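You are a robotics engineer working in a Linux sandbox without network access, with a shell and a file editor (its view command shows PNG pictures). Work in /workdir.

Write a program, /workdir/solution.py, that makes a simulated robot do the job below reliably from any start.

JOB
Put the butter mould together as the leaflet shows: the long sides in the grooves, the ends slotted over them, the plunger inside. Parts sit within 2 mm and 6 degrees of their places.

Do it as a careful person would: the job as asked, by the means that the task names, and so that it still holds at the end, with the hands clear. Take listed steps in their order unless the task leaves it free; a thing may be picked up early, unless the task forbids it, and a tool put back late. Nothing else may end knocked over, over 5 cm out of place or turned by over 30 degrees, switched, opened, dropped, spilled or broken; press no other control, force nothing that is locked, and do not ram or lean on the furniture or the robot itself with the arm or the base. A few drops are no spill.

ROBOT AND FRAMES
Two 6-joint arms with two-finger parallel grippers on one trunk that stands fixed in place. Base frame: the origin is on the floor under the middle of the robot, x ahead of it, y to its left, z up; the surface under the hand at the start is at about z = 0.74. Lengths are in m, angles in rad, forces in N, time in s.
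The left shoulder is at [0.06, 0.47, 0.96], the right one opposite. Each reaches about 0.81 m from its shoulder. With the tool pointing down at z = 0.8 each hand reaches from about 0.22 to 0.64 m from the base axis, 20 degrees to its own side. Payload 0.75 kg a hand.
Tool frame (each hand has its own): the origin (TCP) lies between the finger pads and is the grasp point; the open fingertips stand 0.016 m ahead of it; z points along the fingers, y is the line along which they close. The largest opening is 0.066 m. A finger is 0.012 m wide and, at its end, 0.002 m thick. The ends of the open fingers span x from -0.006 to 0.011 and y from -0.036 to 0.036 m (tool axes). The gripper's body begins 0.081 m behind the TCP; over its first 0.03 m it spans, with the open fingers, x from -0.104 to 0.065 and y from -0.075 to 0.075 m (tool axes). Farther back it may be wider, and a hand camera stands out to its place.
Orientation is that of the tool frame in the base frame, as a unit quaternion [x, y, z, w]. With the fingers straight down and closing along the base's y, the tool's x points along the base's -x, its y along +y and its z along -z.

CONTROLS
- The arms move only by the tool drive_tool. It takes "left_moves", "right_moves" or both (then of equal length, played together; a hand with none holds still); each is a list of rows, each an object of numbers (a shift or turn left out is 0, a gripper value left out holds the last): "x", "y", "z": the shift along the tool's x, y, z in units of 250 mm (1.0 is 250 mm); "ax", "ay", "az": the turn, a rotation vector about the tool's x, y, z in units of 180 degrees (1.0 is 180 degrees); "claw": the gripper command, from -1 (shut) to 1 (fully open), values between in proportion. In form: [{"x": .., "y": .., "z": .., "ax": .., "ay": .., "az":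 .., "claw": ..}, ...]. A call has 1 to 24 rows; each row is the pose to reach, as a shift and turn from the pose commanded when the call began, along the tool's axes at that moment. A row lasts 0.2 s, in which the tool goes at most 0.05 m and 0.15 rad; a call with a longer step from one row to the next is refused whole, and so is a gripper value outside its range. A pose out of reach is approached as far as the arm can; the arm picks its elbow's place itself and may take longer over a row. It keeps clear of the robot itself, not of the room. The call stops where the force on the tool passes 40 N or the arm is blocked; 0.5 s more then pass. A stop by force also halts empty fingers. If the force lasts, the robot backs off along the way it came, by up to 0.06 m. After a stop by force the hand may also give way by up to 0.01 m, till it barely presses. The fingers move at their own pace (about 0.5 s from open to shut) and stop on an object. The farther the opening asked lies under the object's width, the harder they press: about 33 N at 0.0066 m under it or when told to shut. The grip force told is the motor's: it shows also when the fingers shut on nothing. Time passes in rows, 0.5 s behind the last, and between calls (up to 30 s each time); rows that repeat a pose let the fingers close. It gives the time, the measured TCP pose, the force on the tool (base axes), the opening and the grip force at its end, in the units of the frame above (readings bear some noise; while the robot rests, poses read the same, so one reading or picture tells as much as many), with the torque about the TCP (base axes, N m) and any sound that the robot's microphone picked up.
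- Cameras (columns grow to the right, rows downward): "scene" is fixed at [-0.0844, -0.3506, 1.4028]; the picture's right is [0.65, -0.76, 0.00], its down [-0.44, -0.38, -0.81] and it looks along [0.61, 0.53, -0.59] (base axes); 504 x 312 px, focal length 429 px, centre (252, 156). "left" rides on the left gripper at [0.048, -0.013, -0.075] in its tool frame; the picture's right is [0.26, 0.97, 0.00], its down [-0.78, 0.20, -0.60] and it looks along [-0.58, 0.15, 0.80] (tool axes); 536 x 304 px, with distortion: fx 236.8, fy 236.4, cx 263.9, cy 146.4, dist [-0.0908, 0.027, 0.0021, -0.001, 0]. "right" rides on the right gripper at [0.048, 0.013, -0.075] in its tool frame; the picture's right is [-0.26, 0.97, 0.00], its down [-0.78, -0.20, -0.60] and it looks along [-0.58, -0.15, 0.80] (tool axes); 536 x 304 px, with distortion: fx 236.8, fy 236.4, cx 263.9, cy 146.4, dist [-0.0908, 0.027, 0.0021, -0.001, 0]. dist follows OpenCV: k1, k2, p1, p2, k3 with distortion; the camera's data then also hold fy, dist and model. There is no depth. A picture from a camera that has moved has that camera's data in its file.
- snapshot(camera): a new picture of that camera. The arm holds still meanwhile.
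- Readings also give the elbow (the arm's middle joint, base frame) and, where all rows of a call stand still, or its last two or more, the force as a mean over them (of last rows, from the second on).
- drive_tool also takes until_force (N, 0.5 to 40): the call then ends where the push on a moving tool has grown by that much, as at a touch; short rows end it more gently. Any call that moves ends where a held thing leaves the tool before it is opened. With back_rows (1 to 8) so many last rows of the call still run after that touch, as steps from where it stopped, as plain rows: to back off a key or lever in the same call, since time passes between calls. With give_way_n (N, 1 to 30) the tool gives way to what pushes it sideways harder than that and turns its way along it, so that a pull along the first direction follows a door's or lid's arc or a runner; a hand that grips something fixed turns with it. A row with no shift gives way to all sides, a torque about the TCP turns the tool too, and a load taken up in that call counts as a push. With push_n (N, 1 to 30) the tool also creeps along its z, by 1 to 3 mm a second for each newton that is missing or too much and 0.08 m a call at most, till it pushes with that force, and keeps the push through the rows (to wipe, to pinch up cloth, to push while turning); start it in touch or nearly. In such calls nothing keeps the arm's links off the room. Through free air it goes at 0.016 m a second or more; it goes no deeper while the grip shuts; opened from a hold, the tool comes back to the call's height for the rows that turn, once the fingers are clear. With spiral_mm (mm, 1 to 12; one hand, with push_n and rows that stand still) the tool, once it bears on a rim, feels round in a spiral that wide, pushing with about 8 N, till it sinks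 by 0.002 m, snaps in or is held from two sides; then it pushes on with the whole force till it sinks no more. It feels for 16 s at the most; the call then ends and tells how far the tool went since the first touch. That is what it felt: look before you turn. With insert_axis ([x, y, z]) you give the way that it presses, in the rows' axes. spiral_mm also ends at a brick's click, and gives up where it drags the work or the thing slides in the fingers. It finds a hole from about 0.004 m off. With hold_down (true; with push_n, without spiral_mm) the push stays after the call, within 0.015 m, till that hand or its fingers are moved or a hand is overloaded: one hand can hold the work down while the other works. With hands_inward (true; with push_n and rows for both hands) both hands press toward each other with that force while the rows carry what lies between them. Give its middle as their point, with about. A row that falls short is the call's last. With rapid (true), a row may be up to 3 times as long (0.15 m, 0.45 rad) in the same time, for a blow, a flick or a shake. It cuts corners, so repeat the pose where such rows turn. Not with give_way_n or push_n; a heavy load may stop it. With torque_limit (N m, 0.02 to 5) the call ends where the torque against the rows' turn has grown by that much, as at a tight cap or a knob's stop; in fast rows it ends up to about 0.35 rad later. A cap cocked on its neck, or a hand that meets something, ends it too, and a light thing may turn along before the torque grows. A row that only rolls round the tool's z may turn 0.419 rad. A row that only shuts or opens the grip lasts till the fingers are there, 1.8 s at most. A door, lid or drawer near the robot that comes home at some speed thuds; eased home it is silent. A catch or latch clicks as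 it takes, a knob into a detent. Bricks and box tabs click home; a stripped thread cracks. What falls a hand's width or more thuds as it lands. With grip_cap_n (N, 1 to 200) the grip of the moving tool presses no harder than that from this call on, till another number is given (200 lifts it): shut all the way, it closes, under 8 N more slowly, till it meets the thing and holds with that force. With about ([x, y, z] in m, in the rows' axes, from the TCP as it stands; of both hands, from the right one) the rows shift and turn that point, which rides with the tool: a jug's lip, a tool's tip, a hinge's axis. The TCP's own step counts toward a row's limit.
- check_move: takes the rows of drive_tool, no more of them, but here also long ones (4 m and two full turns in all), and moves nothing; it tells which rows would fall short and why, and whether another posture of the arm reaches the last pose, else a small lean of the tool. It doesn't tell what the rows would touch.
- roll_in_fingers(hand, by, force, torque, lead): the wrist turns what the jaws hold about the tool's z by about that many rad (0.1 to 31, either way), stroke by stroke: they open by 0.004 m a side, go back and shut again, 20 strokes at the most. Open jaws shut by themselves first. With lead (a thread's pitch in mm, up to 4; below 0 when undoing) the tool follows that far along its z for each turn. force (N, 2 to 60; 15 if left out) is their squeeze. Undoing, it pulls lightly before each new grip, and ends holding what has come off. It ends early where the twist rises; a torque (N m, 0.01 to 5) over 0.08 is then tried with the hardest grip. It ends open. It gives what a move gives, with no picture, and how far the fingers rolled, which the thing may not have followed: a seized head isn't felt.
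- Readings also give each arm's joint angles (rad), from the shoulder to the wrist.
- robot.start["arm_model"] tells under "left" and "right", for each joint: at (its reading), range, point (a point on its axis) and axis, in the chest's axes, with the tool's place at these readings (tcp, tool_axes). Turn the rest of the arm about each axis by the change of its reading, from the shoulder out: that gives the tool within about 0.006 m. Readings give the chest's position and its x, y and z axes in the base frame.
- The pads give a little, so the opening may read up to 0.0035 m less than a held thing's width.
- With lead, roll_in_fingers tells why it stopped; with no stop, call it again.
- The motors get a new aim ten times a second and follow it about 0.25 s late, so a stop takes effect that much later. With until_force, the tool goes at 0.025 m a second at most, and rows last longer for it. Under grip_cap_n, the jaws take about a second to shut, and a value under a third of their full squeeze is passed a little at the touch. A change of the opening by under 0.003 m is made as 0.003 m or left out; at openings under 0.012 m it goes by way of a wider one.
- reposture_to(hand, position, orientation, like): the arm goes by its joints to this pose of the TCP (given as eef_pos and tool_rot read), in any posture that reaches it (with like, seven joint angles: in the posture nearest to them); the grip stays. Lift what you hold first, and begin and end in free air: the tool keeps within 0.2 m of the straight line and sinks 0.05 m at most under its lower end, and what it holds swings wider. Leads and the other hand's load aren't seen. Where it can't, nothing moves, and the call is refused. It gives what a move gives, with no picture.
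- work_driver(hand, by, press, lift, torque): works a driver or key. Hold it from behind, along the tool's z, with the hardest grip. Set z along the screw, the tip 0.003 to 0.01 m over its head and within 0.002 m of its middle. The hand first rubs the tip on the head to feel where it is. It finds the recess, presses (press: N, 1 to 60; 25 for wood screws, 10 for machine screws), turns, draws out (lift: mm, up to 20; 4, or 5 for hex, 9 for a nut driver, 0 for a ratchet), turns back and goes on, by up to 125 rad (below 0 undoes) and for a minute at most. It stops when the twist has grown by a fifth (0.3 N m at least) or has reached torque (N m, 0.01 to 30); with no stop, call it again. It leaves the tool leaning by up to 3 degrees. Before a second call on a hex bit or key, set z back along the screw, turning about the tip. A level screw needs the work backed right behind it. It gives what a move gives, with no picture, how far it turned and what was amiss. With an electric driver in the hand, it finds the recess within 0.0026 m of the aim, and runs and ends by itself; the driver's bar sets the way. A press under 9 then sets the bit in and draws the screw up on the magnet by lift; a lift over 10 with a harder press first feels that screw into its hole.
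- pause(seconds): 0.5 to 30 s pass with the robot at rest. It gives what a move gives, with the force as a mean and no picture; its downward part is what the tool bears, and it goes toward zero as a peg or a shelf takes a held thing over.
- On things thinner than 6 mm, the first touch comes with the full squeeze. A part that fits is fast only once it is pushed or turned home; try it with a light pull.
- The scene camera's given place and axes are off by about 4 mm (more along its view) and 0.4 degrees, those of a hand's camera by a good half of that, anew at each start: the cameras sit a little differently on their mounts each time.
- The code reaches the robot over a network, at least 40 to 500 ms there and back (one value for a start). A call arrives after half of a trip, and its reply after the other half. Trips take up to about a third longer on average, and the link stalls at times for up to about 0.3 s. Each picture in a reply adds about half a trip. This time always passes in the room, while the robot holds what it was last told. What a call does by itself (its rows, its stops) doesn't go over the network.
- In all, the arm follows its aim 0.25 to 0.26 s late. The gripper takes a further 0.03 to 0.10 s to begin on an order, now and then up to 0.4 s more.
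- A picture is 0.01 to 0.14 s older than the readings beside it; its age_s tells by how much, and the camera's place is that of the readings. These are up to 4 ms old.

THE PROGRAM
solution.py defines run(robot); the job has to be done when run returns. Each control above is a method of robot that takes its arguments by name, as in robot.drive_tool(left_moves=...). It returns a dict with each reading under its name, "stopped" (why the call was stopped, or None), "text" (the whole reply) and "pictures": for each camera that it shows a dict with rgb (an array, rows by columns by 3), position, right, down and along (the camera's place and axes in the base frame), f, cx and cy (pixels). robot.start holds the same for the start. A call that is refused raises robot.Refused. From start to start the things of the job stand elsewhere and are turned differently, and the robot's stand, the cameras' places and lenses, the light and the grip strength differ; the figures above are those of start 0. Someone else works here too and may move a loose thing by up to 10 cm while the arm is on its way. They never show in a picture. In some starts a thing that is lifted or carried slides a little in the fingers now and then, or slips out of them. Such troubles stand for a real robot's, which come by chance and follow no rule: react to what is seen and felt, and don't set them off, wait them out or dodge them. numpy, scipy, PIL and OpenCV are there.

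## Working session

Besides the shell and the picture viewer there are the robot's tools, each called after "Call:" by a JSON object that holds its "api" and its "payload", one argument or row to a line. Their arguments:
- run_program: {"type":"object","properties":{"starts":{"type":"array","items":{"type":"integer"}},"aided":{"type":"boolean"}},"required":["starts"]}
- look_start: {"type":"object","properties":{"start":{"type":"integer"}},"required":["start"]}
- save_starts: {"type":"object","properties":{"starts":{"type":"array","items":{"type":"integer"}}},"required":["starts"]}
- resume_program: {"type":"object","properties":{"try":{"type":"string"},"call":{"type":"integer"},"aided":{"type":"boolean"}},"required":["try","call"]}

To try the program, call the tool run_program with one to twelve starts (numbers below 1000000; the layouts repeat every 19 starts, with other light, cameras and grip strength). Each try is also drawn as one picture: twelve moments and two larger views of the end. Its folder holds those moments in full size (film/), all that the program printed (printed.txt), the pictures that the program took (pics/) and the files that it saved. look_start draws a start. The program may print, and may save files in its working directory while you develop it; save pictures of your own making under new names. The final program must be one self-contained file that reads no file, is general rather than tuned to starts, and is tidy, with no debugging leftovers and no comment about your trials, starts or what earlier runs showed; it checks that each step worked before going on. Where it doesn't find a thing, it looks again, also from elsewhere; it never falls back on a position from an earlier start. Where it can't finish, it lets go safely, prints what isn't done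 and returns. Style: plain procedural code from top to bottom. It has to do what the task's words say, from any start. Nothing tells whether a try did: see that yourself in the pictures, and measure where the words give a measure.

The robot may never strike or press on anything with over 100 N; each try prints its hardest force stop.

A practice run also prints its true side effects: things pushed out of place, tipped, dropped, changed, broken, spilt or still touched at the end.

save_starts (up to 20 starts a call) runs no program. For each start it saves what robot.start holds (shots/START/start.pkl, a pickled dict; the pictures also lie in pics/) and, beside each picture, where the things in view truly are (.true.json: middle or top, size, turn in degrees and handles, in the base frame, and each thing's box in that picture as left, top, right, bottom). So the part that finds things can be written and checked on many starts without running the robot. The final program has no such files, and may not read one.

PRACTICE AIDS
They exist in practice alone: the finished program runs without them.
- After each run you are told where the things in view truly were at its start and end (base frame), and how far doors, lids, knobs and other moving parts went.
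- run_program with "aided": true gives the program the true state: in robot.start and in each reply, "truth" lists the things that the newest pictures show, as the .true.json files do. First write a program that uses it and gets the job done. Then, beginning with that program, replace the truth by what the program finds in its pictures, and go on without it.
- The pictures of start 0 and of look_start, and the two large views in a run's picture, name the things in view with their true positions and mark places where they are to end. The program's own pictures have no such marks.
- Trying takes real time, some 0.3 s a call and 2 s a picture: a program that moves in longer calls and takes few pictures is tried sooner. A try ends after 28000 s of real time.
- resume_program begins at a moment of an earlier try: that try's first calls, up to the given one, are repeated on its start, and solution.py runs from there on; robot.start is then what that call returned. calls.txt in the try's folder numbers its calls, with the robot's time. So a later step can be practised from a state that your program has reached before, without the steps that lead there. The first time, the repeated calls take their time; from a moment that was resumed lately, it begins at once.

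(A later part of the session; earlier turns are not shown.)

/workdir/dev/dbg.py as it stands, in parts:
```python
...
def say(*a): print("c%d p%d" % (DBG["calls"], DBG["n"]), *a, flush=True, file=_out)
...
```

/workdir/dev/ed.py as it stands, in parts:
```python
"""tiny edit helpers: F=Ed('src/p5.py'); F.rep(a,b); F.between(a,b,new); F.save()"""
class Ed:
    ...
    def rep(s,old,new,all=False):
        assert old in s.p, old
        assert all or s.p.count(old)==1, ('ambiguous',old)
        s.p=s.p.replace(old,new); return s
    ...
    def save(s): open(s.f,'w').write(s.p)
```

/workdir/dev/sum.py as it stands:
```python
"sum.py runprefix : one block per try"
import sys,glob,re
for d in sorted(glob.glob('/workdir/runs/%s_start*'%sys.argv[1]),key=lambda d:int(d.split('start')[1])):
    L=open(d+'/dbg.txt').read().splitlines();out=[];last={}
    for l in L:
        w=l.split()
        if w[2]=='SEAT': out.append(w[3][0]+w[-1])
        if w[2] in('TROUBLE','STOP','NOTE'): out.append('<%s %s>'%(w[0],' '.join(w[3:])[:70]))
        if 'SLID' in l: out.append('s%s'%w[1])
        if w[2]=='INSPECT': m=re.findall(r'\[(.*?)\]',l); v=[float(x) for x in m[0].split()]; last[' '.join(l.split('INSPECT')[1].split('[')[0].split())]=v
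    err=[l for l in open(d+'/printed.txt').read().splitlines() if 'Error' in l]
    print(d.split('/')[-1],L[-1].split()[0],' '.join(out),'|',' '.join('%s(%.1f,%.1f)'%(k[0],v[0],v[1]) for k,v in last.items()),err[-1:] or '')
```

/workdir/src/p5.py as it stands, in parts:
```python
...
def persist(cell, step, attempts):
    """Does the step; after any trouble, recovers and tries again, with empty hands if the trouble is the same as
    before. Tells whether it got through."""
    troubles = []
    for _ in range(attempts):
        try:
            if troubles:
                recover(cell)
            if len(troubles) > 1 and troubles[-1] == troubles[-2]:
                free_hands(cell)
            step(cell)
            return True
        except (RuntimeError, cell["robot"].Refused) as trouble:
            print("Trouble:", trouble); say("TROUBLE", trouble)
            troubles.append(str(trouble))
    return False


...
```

Call:
{"api": "run_program", "payload": {
  "starts": [112,113,114,115,116,117,118,119,122,124,125,129],
  "aided": true
}}

```text
start 112: the program ran to its end; ended at 543 s after 343 calls; force stops 0; side effects: none; picture: runs/039_start112/film.png
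truly, at the start (base frame, m): butter mould base middle [0.526, 0.188, 0.751], turned 21.0 degrees; long mould side middle [0.462, 0.578, 0.778], turned 40.0 degrees; short mould end middle [0.677, -0.193, 0.774], turned -34.0 degrees; long mould side middle [0.498, 0.534, 0.778], turned 40.0 degrees; short mould end middle [0.646, -0.239, 0.774], turned -34.0 degrees; butter mould plunger middle [0.608, 0.454, 0.783], turned 87.0 degrees; burnt flame crown middle [0.46, -0.64, 0.747], turned -90.0 degrees; knurled brass nut middle [0.46, -0.55, 0.746], turned -90.0 degrees; pan support middle [0.6, -0.56, 0.759], turned -90.0 degrees; new flame crown middle [0.5, -0.43, 0.747], turned -90.0 degrees
truly, at the end (base frame, m): butter mould base middle [0.494, 0.206, 0.751], turned 22.0 degrees; long mould side middle [0.482, 0.237, 0.785], turned 22.0 degrees; short mould end middle [0.443, 0.187, 0.788], turned 111.0 degrees; long mould side middle [0.507, 0.176, 0.785], turned 22.0 degrees; short mould end middle [0.546, 0.227, 0.788], turned 111.0 degrees; butter mould plunger middle [0.494, 0.207, 0.805], turned 21.0 degrees; knurled brass nut middle [0.46, -0.55, 0.746], turned -90.0 degrees; new flame crown middle [0.5, -0.43, 0.747], turned -90.0 degrees; burnt flame crown middle [0.46, -0.64, 0.747], turned -90.0 degrees; pan support middle [0.6, -0.56, 0.759], turned -90.0 degrees; enamel burner cap middle [0.64, -0.42, 0.744], turned -90.0 degrees
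The mould is together.
cpu 22 s, pictures 104

start 113: the program ran to its end; ended at 540 s after 326 calls; force stops 0; side effects: none; picture: runs/039_start113/film.png
truly, at the start (base frame, m): butter mould base middle [0.556, 0.113, 0.751], turned 124.0 degrees; long mould side middle [0.566, 0.57, 0.778], turned -31.0 degrees; short mould end middle [0.558, -0.155, 0.774], turned -28.0 degrees; long mould side middle [0.537, 0.522, 0.778], turned -31.0 degrees; short mould end middle [0.532, -0.204, 0.774], turned -28.0 degrees; butter mould plunger middle [0.54, 0.359, 0.783], turned 143.0 degrees; draining block middle [0.545, -0.179, 0.75], turned -118.0 degrees; leaflet middle [0.806, 0.223, 0.873], turned -85.0 degrees
truly, at the end (base frame, m): butter mould base middle [0.474, 0.173, 0.751], turned 125.0 degrees; long mould side middle [0.447, 0.154, 0.785], turned -55.0 degrees; short mould end middle [0.442, 0.218, 0.788], turned -145.0 degrees; long mould side middle [0.501, 0.192, 0.785], turned -55.0 degrees; short mould end middle [0.505, 0.127, 0.789], turned -145.0 degrees; butter mould plunger middle [0.474, 0.173, 0.805], turned 125.0 degrees; draining block middle [0.552, 0.546, 0.75], turned -121.0 degrees
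Trouble: the left arm was stopped: stopped in row 5 (left hand): the held thing left the tool; the commanded pose is now the measured one
The mould is together.
cpu 35 s, pictures 98

start 114: the program ran to its end; ended at 825 s after 468 calls; force stops 0; side effects: none; picture: runs/039_start114/film.png
truly, at the start (base frame, m): butter mould base middle [0.474, 0.153, 0.751], turned -119.0 degrees; long mould side middle [0.455, 0.6, 0.778], turned -18.0 degrees; short mould end middle [0.51, -0.124, 0.774], turned 18.0 degrees; long mould side middle [0.438, 0.547, 0.778], turned -18.0 degrees; short mould end middle [0.528, -0.177, 0.774], turned 18.0 degrees; butter mould plunger middle [0.509, 0.345, 0.783], turned 11.0 degrees; draining block middle [0.519, -0.151, 0.75], turned -72.0 degrees; leaflet middle [0.748, 0.189, 0.873], turned -88.0 degrees
truly, at the end (base frame, m): butter mould base middle [0.478, 0.151, 0.751], turned -120.0 degrees; long mould side middle [0.506, 0.134, 0.785], turned -120.0 degrees; short mould end middle [0.449, 0.103, 0.788], turned 150.0 degrees; long mould side middle [0.449, 0.167, 0.785], turned -120.0 degrees; short mould end middle [0.505, 0.198, 0.788], turned 150.0 degrees; butter mould plunger middle [0.478, 0.151, 0.805], turned 60.0 degrees; knurled brass nut middle [0.46, -0.55, 0.746], turned -90.0 degrees; draining block middle [0.446, 0.572, 0.75], turned -108.0 degrees; new flame crown middle [0.5, -0.43, 0.747], turned -90.0 degrees; burnt flame crown middle [0.46, -0.64, 0.747], turned -90.0 degrees; pan support middle [0.6, -0.56, 0.759], turned -90.0 degrees; enamel burner cap middle [0.64, -0.42, 0.744], turned -90.0 degrees; draining block middle [0.519, -0.151, 0.75], turned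 -72.0 degrees
Trouble: the plunger has moved
The mould is together.
cpu 31 s, pictures 164

start 115: the program ran to its end; ended at 535 s after 324 calls; force stops 0; side effects: none; picture: runs/039_start115/film.png
truly, at the start (base frame, m): butter mould base middle [0.553, 0.09, 0.751], turned 127.0 degrees; long mould side middle [0.51, 0.559, 0.778], turned 2.0 degrees; short mould end middle [0.601, -0.206, 0.774], turned -30.0 degrees; long mould side middle [0.512, 0.503, 0.778], turned 2.0 degrees; short mould end middle [0.573, -0.254, 0.774], turned -30.0 degrees; butter mould plunger middle [0.637, 0.357, 0.783], turned 32.0 degrees; draining block middle [0.587, -0.23, 0.75], turned -120.0 degrees; draining block middle [0.511, 0.531, 0.75], turned -88.0 degrees; enamel burner cap middle [0.69, -0.47, 0.744], turned -90.0 degrees; knurled brass nut middle [0.51, -0.6, 0.746], turned -90.0 degrees; pan support middle [0.65, -0.61, 0.759], turned -90.0 degrees
truly, at the end (base frame, m): butter mould base middle [0.49, 0.217, 0.751], turned 127.0 degrees; long mould side middle [0.463, 0.196, 0.785], turned -52.0 degrees; short mould end middle [0.456, 0.26, 0.789], turned -142.0 degrees; long mould side middle [0.516, 0.236, 0.785], turned -52.0 degrees; short mould end middle [0.523, 0.172, 0.788], turned -142.0 degrees; butter mould plunger middle [0.49, 0.216, 0.805], turned 128.0 degrees; draining block middle [0.511, 0.531, 0.75], turned -88.0 degrees; new flame crown middle [0.55, -0.48, 0.747], turned -90.0 degrees; pan support middle [0.65, -0.61, 0.759], turned -90.0 degrees; draining block middle [0.586, -0.232, 0.75], turned -120.0 degrees; enamel burner cap middle [0.69, -0.47, 0.744], turned -90.0 degrees
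Trouble: the base has moved
Trouble: the right arm was stopped: stopped in row 24 (right hand): the held thing left the tool; the commanded pose is now the measured one
The mould is together.
cpu 30 s, pictures 95

start 116: the program ran to its end; ended at 480 s after 308 calls; force stops 0; side effects: none; picture: runs/039_start116/film.png
truly, at the start (base frame, m): butter mould base middle [0.522, 0.15, 0.751], turned 148.0 degrees; long mould side middle [0.453, 0.587, 0.778], turned -23.0 degrees; short mould end middle [0.446, -0.133, 0.774], turned 9.0 degrees; long mould side middle [0.431, 0.536, 0.778], turned -23.0 degrees; short mould end middle [0.454, -0.189, 0.774], turned 9.0 degrees; butter mould plunger middle [0.568, 0.37, 0.783], turned -179.0 degrees; draining block middle [0.45, -0.161, 0.75], turned -81.0 degrees
truly, at the end (base frame, m): butter mould base middle [0.47, 0.184, 0.751], turned 149.0 degrees; long mould side middle [0.453, 0.156, 0.785], turned -31.0 degrees; short mould end middle [0.423, 0.213, 0.788], turned 59.0 degrees; long mould side middle [0.487, 0.212, 0.785], turned -31.0 degrees; short mould end middle [0.518, 0.156, 0.788], turned 59.0 degrees; butter mould plunger middle [0.47, 0.185, 0.805], turned 149.0 degrees; draining block middle [0.44, 0.559, 0.75], turned -113.0 degrees; knurled brass nut middle [0.46, -0.55, 0.746], turned -90.0 degrees; new flame crown middle [0.5, -0.43, 0.747], turned -90.0 degrees; burnt flame crown middle [0.46, -0.64, 0.747], turned -90.0 degrees; pan support middle [0.6, -0.56, 0.759], turned -90.0 degrees; enamel burner cap middle [0.64, -0.42, 0.744], turned -90.0 degrees; draining block middle [0.45, -0.162, 0.75], turned -81.0 degrees
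The mould is together.
cpu 25 s, pictures 97

start 117: the program ran to its end; ended at 651 s after 346 calls; force stops 0; side effects: none; picture: runs/039_start117/film.png
truly, at the start (base frame, m): butter mould base middle [0.459, 0.114, 0.751], turned 48.0 degrees; long mould side middle [0.496, 0.619, 0.778], turned 18.0 degrees; short mould end middle [0.655, -0.172, 0.774], turned -39.0 degrees; long mould side middle [0.514, 0.566, 0.778], turned 18.0 degrees; short mould end middle [0.62, -0.216, 0.774], turned -39.0 degrees; butter mould plunger middle [0.595, 0.422, 0.783], turned -9.0 degrees; new flame crown middle [0.5, -0.43, 0.747], turned -90.0 degrees; draining block middle [0.638, -0.194, 0.75], turned -129.0 degrees; enamel burner cap middle [0.64, -0.42, 0.744], turned -90.0 degrees; knurled brass nut middle [0.46, -0.55, 0.746], turned -90.0 degrees
truly, at the end (base frame, m): butter mould base middle [0.452, 0.121, 0.751], turned 47.0 degrees; long mould side middle [0.427, 0.143, 0.785], turned -133.0 degrees; short mould end middle [0.413, 0.08, 0.788], turned 137.0 degrees; long mould side middle [0.475, 0.098, 0.785], turned -133.0 degrees; short mould end middle [0.488, 0.162, 0.788], turned 137.0 degrees; butter mould plunger middle [0.451, 0.121, 0.805], turned -133.0 degrees; knurled brass nut middle [0.46, -0.55, 0.746], turned -90.0 degrees; new flame crown middle [0.5, -0.43, 0.747], turned -90.0 degrees; burnt flame crown middle [0.46, -0.64, 0.747], turned -90.0 degrees; pan support middle [0.6, -0.56, 0.759], turned -90.0 degrees; enamel burner cap middle [0.64, -0.42, 0.744], turned -90.0 degrees
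The mould is together.
cpu 24 s, pictures 110

start 118: the program ran to its end; ended at 677 s after 363 calls; force stops 0; side effects: none; picture: runs/039_start118/film.png
truly, at the start (base frame, m): butter mould base middle [0.506, 0.12, 0.751], turned -179.0 degrees; long mould side middle [0.567, 0.561, 0.778], turned -13.0 degrees; short mould end middle [0.606, -0.138, 0.774], turned -13.0 degrees; long mould side middle [0.555, 0.506, 0.778], turned -13.0 degrees; short mould end middle [0.594, -0.193, 0.774], turned -13.0 degrees; butter mould plunger middle [0.609, 0.353, 0.783], turned -101.0 degrees; draining block middle [0.6, -0.166, 0.75], turned -103.0 degrees
truly, at the end (base frame, m): butter mould base middle [0.461, 0.157, 0.751], turned -179.0 degrees; long mould side middle [0.463, 0.124, 0.785], turned 1.0 degrees; short mould end middle [0.406, 0.156, 0.789], turned -88.0 degrees; long mould side middle [0.461, 0.19, 0.785], turned 1.0 degrees; short mould end middle [0.517, 0.158, 0.789], turned -88.0 degrees; butter mould plunger middle [0.46, 0.157, 0.805], turned -178.0 degrees; knurled brass nut middle [0.56, -0.55, 0.746], turned -90.0 degrees; new flame crown middle [0.6, -0.43, 0.747], turned -90.0 degrees; burnt flame crown middle [0.56, -0.64, 0.747], turned -90.0 degrees
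The mould is together.
cpu 34 s, pictures 113

start 119: the program ran to its end; ended at 513 s after 285 calls; force stops 0; side effects: none; picture: runs/039_start119/film.png
truly, at the start (base frame, m): butter mould base middle [0.536, 0.156, 0.751], turned -108.0 degrees; long mould side middle [0.557, 0.538, 0.778], turned 29.0 degrees; short mould end middle [0.603, -0.221, 0.774], turned -13.0 degrees; long mould side middle [0.584, 0.489, 0.778], turned 29.0 degrees; short mould end middle [0.591, -0.276, 0.774], turned -13.0 degrees; butter mould plunger middle [0.535, 0.386, 0.783], turned 3.0 degrees; draining block middle [0.597, -0.249, 0.75], turned -103.0 degrees
truly, at the end (base frame, m): butter mould base middle [0.503, 0.175, 0.751], turned -108.0 degrees; long mould side middle [0.471, 0.185, 0.785], turned -108.0 degrees; short mould end middle [0.486, 0.123, 0.788], turned -18.0 degrees; long mould side middle [0.534, 0.164, 0.785], turned -108.0 degrees; short mould end middle [0.52, 0.227, 0.788], turned -18.0 degrees; butter mould plunger middle [0.502, 0.176, 0.805], turned 72.0 degrees; new flame crown middle [0.55, -0.48, 0.747], turned -90.0 degrees; knurled brass nut middle [0.51, -0.6, 0.746], turned -90.0 degrees; burnt flame crown middle [0.51, -0.69, 0.747], turned -90.0 degrees; draining block middle [0.596, -0.251, 0.75], turned -103.0 degrees; pan support middle [0.65, -0.61, 0.759], turned -90.0 degrees; enamel burner cap middle [0.69, -0.47, 0.744], turned -90.0 degrees
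The mould is together.
cpu 21 s, pictures 91

start 122: the program ran to its end; ended at 548 s after 340 calls; force stops 0; side effects: none; picture: runs/039_start122/film.png
truly, at the start (base frame, m): butter mould base middle [0.484, 0.12, 0.751], turned -153.0 degrees; long mould side middle [0.539, 0.702, 0.778], turned -17.0 degrees; short mould end middle [0.618, -0.075, 0.774], turned -2.0 degrees; long mould side middle [0.522, 0.648, 0.778], turned -17.0 degrees; short mould end middle [0.616, -0.131, 0.774], turned -2.0 degrees; butter mould plunger middle [0.458, 0.489, 0.783], turned 179.0 degrees; burnt flame crown middle [0.46, -0.54, 0.747], turned -90.0 degrees; knurled brass nut middle [0.46, -0.45, 0.746], turned -90.0 degrees
truly, at the end (base frame, m): butter mould base middle [0.473, 0.128, 0.751], turned -153.0 degrees; long mould side middle [0.487, 0.098, 0.785], turned 27.0 degrees; short mould end middle [0.424, 0.102, 0.789], turned 117.0 degrees; long mould side middle [0.457, 0.157, 0.785], turned 27.0 degrees; short mould end middle [0.522, 0.153, 0.788], turned 117.0 degrees; butter mould plunger middle [0.473, 0.127, 0.805], turned 27.0 degrees; draining block middle [0.529, 0.672, 0.75], turned -106.0 degrees
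The mould is together.
cpu 21 s, pictures 109

start 124: the program ran to its end; ended at 525 s after 295 calls; force stops 0; side effects: none; picture: runs/039_start124/film.png
truly, at the start (base frame, m): butter mould base middle [0.496, 0.063, 0.751], turned -146.0 degrees; long mould side middle [0.527, 0.551, 0.778], turned -23.0 degrees; short mould end middle [0.567, -0.191, 0.774], turned 27.0 degrees; long mould side middle [0.505, 0.5, 0.778], turned -23.0 degrees; short mould end middle [0.593, -0.24, 0.774], turned 27.0 degrees; butter mould plunger middle [0.535, 0.374, 0.783], turned -118.0 degrees; draining block middle [0.58, -0.215, 0.75], turned -63.0 degrees; new flame crown middle [0.5, -0.43, 0.747], turned -90.0 degrees; knurled brass nut middle [0.46, -0.55, 0.746], turned -90.0 degrees; enamel burner cap middle [0.64, -0.42, 0.744], turned -90.0 degrees
truly, at the end (base frame, m): butter mould base middle [0.439, 0.115, 0.751], turned -146.0 degrees; long mould side middle [0.456, 0.087, 0.785], turned 34.0 degrees; short mould end middle [0.483, 0.146, 0.788], turned 124.0 degrees; long mould side middle [0.419, 0.142, 0.785], turned 34.0 degrees; short mould end middle [0.392, 0.084, 0.789], turned 124.0 degrees; butter mould plunger middle [0.437, 0.115, 0.805], turned -146.0 degrees; knurled brass nut middle [0.46, -0.55, 0.746], turned -90.0 degrees; new flame crown middle [0.5, -0.43, 0.747], turned -90.0 degrees; burnt flame crown middle [0.46, -0.64, 0.747], turned -90.0 degrees; pan support middle [0.6, -0.56, 0.759], turned -90.0 degrees; enamel burner cap middle [0.64, -0.42, 0.744], turned -90.0 degrees; draining block middle [0.58, -0.216, 0.75], turned -63.0 degrees
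The mould is together.
cpu 17 s, pictures 91

start 125: the program ran to its end; ended at 855 s after 455 calls; force stops 0; side effects: none; picture: runs/039_start125/film.png
truly, at the start (base frame, m): butter mould base middle [0.52, 0.123, 0.751], turned -150.0 degrees; long mould side middle [0.534, 0.541, 0.778], turned 15.0 degrees; short mould end middle [0.631, -0.07, 0.774], turned -24.0 degrees; long mould side middle [0.549, 0.487, 0.778], turned 15.0 degrees; short mould end middle [0.608, -0.121, 0.774], turned -24.0 degrees; butter mould plunger middle [0.549, 0.365, 0.783], turned 3.0 degrees; draining block middle [0.62, -0.096, 0.75], turned -114.0 degrees
truly, at the end (base frame, m): butter mould base middle [0.49, 0.148, 0.751], turned -150.0 degrees; long mould side middle [0.506, 0.119, 0.785], turned -150.0 degrees; short mould end middle [0.441, 0.12, 0.788], turned 120.0 degrees; long mould side middle [0.472, 0.176, 0.785], turned 30.0 degrees; short mould end middle [0.537, 0.175, 0.788], turned 120.0 degrees; butter mould plunger middle [0.489, 0.147, 0.805], turned 30.0 degrees; knurled brass nut middle [0.46, -0.55, 0.746], turned -90.0 degrees; new flame crown middle [0.5, -0.43, 0.747], turned -90.0 degrees; burnt flame crown middle [0.46, -0.64, 0.747], turned -90.0 degrees; pan support middle [0.6, -0.56, 0.759], turned -90.0 degrees; enamel burner cap middle [0.64, -0.42, 0.744], turned -90.0 degrees
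Trouble: the left arm was stopped: stopped in row 4 (left hand): the held thing left the tool; the commanded pose is now the measured one
Trouble: the left arm was stopped: stopped in row 5 (left hand): the held thing left the tool; the commanded pose is now the measured one
The mould is together.
cpu 43 s, pictures 136

start 129: the program ran to its end; ended at 645 s after 359 calls; force stops 0; side effects: none; picture: runs/039_start129/film.png
truly, at the start (base frame, m): butter mould base middle [0.423, 0.073, 0.751], turned -113.0 degrees; long mould side middle [0.706, 0.482, 0.778], turned -38.0 degrees; short mould end middle [0.654, -0.253, 0.774], turned -27.0 degrees; long mould side middle [0.671, 0.438, 0.778], turned -38.0 degrees; short mould end middle [0.629, -0.303, 0.774], turned -27.0 degrees; butter mould plunger middle [0.58, 0.298, 0.783], turned 8.0 degrees; draining block middle [0.641, -0.278, 0.75], turned -117.0 degrees
truly, at the end (base frame, m): butter mould base middle [0.423, 0.073, 0.751], turned -113.0 degrees; long mould side middle [0.453, 0.059, 0.785], turned -113.0 degrees; short mould end middle [0.401, 0.021, 0.788], turned 157.0 degrees; long mould side middle [0.392, 0.085, 0.785], turned -113.0 degrees; short mould end middle [0.445, 0.123, 0.788], turned 157.0 degrees; butter mould plunger middle [0.423, 0.072, 0.805], turned 67.0 degrees; new flame crown middle [0.5, -0.53, 0.747], turned -90.0 degrees; knurled brass nut middle [0.46, -0.65, 0.746], turned -90.0 degrees; burnt flame crown middle [0.46, -0.74, 0.747], turned -90.0 degrees; enamel burner cap middle [0.64, -0.52, 0.744], turned -90.0 degrees; pan support middle [0.6, -0.66, 0.759], turned -90.0 degrees; draining block middle [0.641,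 -0.279, 0.75], turned -117.0 degrees; draining block middle [0.686, 0.458, 0.75], turned -128.0 degrees
Trouble: the long 1 can't be put in with this grip
Trouble: the left arm was stopped: stopped in row 5 (left hand): the held thing left the tool; the commanded pose is now the measured one
The mould is together.
cpu 27 s, pictures 110
```

```bash
cd /workdir; python dev/sum.py 039; python dev/t_fin2.py 039
```

```text
039_start112 c343 l-0.3 l-0.1 e26.1 e0.8 e0.1 p0.5 | l(0.8,0.5) l(0.8,0.5) e(0.5,-0.5) e(1.1,-0.6) p(-0.1,0.9) 
039_start113 c326 sp13 <c37 stopped in row 5 (left hand): the held thing left the tool; the comman> <c37 the left arm was stopped: stopped in row 5 (left hand): the held thing> <c54 found long 2 [522.3 533.6 747.3 | 0.88 0.13 -32.84]> sp23 sp27 l0.2 sp37 l-0.7 sp45 sp46 sp52 e-0.5 sp70 e0.3 p-0.0 <c306 true up plunger [ 1.11 -0.13 0. ]> | l(0.7,-0.6) l(-0.1,-0.3) e(-1.0,-0.6) e(-0.8,-0.2) p(-0.2,-0.5) 
039_start114 c468 sp7 sp16 l5.8 sp21 l5.7 l5.1 sp44 l5.7 sp51 sp54 l-1.2 l6.3 l7.2 l6.8 l6.1 l0.7 e0.7 e-0.2 <c405 the plunger has moved> p0.0 | l(-0.8,-0.3) l(-0.9,0.1) e(0.2,0.6) e(0.4,0.6) p(-0.3,-0.3) 
039_start115 c324 <c11 the base has moved> sp15 l-0.1 sp26 sp27 l-1.0 sp37 e0.2 <c187 stopped in row 24 (right hand): the held thing left the tool; the comm> <c187 the right arm was stopped: stopped in row 24 (right hand): the held th> <c206 found end 1 [403.8 48.2 739.2 | -0.11 -0.35 56.11]> <c206 true up end 2 [ 0.34 -1.48 -0. ]> sp71 sp72 e-0.1 p0.5 | l(0.2,0.1) l(0.3,0.1) e(-0.3,-0.4) e(-0.4,0.2) p(0.1,0.2) 
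039_start116 c308 l0.5 l6.7 l0.1 e-1.5 e0.2 p0.5 | l(0.1,-0.9) l(0.2,0.1) e(-0.1,-0.3) e(-0.6,0.1) p(-0.7,-0.4) 
039_start117 c346 sp14 l5.2 l-1.4 sp30 sp34 l7.9 l0.4 e23.2 <c191 let slide [-0.68 0.02 22.99 0.38 0.24 0.19]> e0.5 p0.6 <c331 true up plunger [-1.3 -0.96 0. ]> | l(-0.8,-0.3) l(-1.0,0.2) e(0.4,0.9) e(0.4,1.0) p(-0.3,-0.2) 
039_start118 c363 l0.4 l0.3 e-0.0 <c170 true up end 2 [ 0.48 -1.37 0. ]> sp67 e-0.8 p1.0 <c322 true up plunger [0.93 0.67 0. ]> <c343 true up plunger [-1. 0.94 -0. ]> | l(0.3,0.1) l(0.3,0.3) e(0.1,-0.9) e(0.4,-0.2) p(-0.8,0.4) 
039_start119 c285 sp16 l-0.8 l1.3 sp41 sp46 e24.0 <c159 let slide [-0.64 0.71 23.91 -0.09 0.13 -0.45]> sp60 sp68 e24.9 <c223 let slide [-1.72 0.82 24.86 0.22 -0.01 0.07]> p0.9 | l(-1.0,-0.3) l(-1.0,-0.3) e(0.2,0.6) e(-0.0,0.8) p(0.1,0.1) 
039_start122 c340 sp28 l5.4 l7.7 l-0.3 l5.2 l0.1 sp58 e27.8 <c192 let slide [-0.17 -0.3 27.61 0.23 0.17 0.01]> e-0.3 p0.3 <c312 true up plunger [0.54 0.84 0. ]> <c325 true up end 1 [ 0.54 -1.27 0. ]> | l(-0.5,0.1) l(-0.9,0.6) e(-0.1,0.4) e(0.2,-1.1) p(0.6,-0.4) 
039_start124 c295 l5.7 l-0.3 l0.4 e0.8 e0.0 p0.9 | l(-0.3,0.3) l(-0.6,0.4) e(0.7,0.4) e(0.6,0.3) p(-0.7,0.6) 
039_start125 c455 <c29 stopped in row 4 (left hand): the held thing left the tool; the comman> <c29 the left arm was stopped: stopped in row 4 (left hand): the held thing> <c46 found long 1 [525.6 543.8 750.9 | -1.46 15.77 -164.47]> l6.1 l6.1 l6.4 l-0.5 <c122 stopped in row 5 (left hand): the held thing left the tool; the comman> <c122 the left arm was stopped: stopped in row 5 (left hand): the held thing> <c139 found long 1 [477.1 499.9 762.9 | 2.50 118.11 -117.03]> sp64 l0.3 sp80 e0.9 sp104 e1.6 p47.9 p0.5 | l(-0.1,0.2) l(-0.4,0.3) e(0.5,-0.3) e(0.5,-0.1) p(0.7,-0.7) 
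039_start129 c359 l-0.7 sp23 sp26 l7.0 <c87 the long 1 can't be put in with this grip> l0.8 e0.3 sp72 sp83 e-0.6 <c290 stopped in row 5 (left hand): the held thing left the tool; the comman> <c290 the left arm was stopped: stopped in row 5 (left hand): the held thing> <c307 found plunger [586.7 291.8 740.5 | -1.31 0.03 4.76]> p0.9 | l(-0.5,-0.1) l(-0.3,-0.3) e(0.1,0.3) e(-0.2,0.5) p(-0.1,-0.5) 
long world bias [0.17 0.12 0.09] sd [0.36 0.35 0.11]
end world bias [0.25 0.07 0.2 ] sd [0.39 0.39 0.26]
plunger world bias [0.33 0.03 0.42] sd [0.77 0.68 0.16]
39_start112 l 0.9/0.7/0.5 | l 1.0/0.8/0.9 | e 0.7/0.5/1.1 | e 1.3/1.2/1.6 | p 0.9/1.1/1.0
39_start113 l 0.9/1.1/0.1 | l 0.3/0.5/0.1 | e 1.2/1.4/1.1 | e 0.8/1.0/0.4 | p 0.6/0.9/0.0
39_start114 l 0.8/1.0/0.6 | l 0.9/1.1/0.8 | e 0.6/0.9/0.8 | e 0.7/1.0/1.6 | p 0.5/0.5/0.0
39_start115 l 0.2/0.2/1.0 | l 0.3/0.3/1.2 | e 0.5/0.6/1.1 | e 0.5/0.8/1.3 | p 0.2/0.1/1.0
39_start116 l 0.9/1.1/0.4 | l 0.2/0.1/0.4 | e 0.4/0.4/0.9 | e 0.6/0.9/0.7 | p 0.8/1.1/1.0
39_start117 l 0.8/1.0/1.0 | l 1.0/1.2/1.3 | e 1.0/1.2/1.7 | e 1.1/1.4/1.7 | p 0.4/0.5/1.0
39_start118 l 0.4/0.2/0.6 | l 0.4/0.2/1.4 | e 0.9/0.7/1.0 | e 0.4/0.3/0.0 | p 0.9/1.2/1.0
39_start119 l 1.0/1.1/0.6 | l 1.1/1.2/0.9 | e 0.6/0.8/0.3 | e 0.8/1.0/0.3 | p 0.1/0.4/1.4
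39_start122 l 0.5/0.7/1.1 | l 1.1/1.2/1.1 | e 0.4/0.7/0.0 | e 1.1/0.9/1.0 | p 0.7/0.4/1.0
39_start124 l 0.4/0.6/1.6 | l 0.7/0.9/1.6 | e 0.8/1.0/1.6 | e 0.7/0.9/1.4 | p 0.9/1.2/2.0
39_start125 l 0.2/0.3/1.6 | l 0.5/0.7/0.6 | e 0.6/0.6/0.8 | e 0.5/0.5/1.4 | p 0.9/0.6/1.5
39_start129 l 0.5/0.7/1.1 | l 0.4/0.5/1.2 | e 0.4/0.6/0.8 | e 0.6/0.7/1.5 | p 0.5/0.3/1.0
```

```bash
cd /workdir; cat > /tmp/e5.py <<'EOF'
exec(open('/workdir/dev/ed.py').read())
e=Ed('src/p5.py')
e.rep('''            print("Trouble:", trouble); say("TROUBLE", trouble)
''','''            print("Trouble:", trouble)
            say("TROUBLE", trouble)
''')
e.save()
EOF
python /tmp/e5.py
cat > dev/build.sh <<'EOF'
#!/bin/sh
# build.sh [final | testfile]
cd /workdir
if [ "$1" = final ]; then cat src/p1.py src/p2.py src/p3.py src/p4.py src/p5.py | grep -v '^ *say(' > solution.py
else cat src/p1.py src/p2.py src/p3.py src/p4.py src/p5.py $1 dev/dbg.py > solution.py; fi
python -c "compile(open('solution.py').read(),'s','exec')" && wc -l solution.py
EOF
dev/build.sh final; grep -n "say\b\|fmt\|truth\|open(\|pickle" solution.py; awk 'length>120{print FILENAME": "FNR}' solution.py; python -m pyflakes solution.py 2>&1 | head; python - <<'EOF'
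import ast,re
src=open('/workdir/solution.py').read(); t=ast.parse(src)
names=[n.name for n in t.body if isinstance(n,ast.FunctionDef)]+[x.id for n in t.body if isinstance(n,ast.Assign) for tt in n.targets for x in ast.walk(tt) if isinstance(x,ast.Name)]
print('unused',[n for n in names if len(re.findall(r'\b%s\b'%n,src))<2])
for f in ast.walk(t):
    if isinstance(f,ast.FunctionDef):
        st={x.id for x in ast.walk(f) if isinstance(x,ast.Name) and isinstance(x.ctx,ast.Store)}|{a.arg for a in f.args.args}
        ld={x.id for x in ast.walk(f) if isinstance(x,ast.Name) and isinstance(x.ctx,ast.Load)}
        if st-ld-{'_'}: print(f.name,st-ld-{'_'})
print(len(names))
EOF
```

```text
1857 solution.py
python3.13: No module named pyflakes
unused []
227
```

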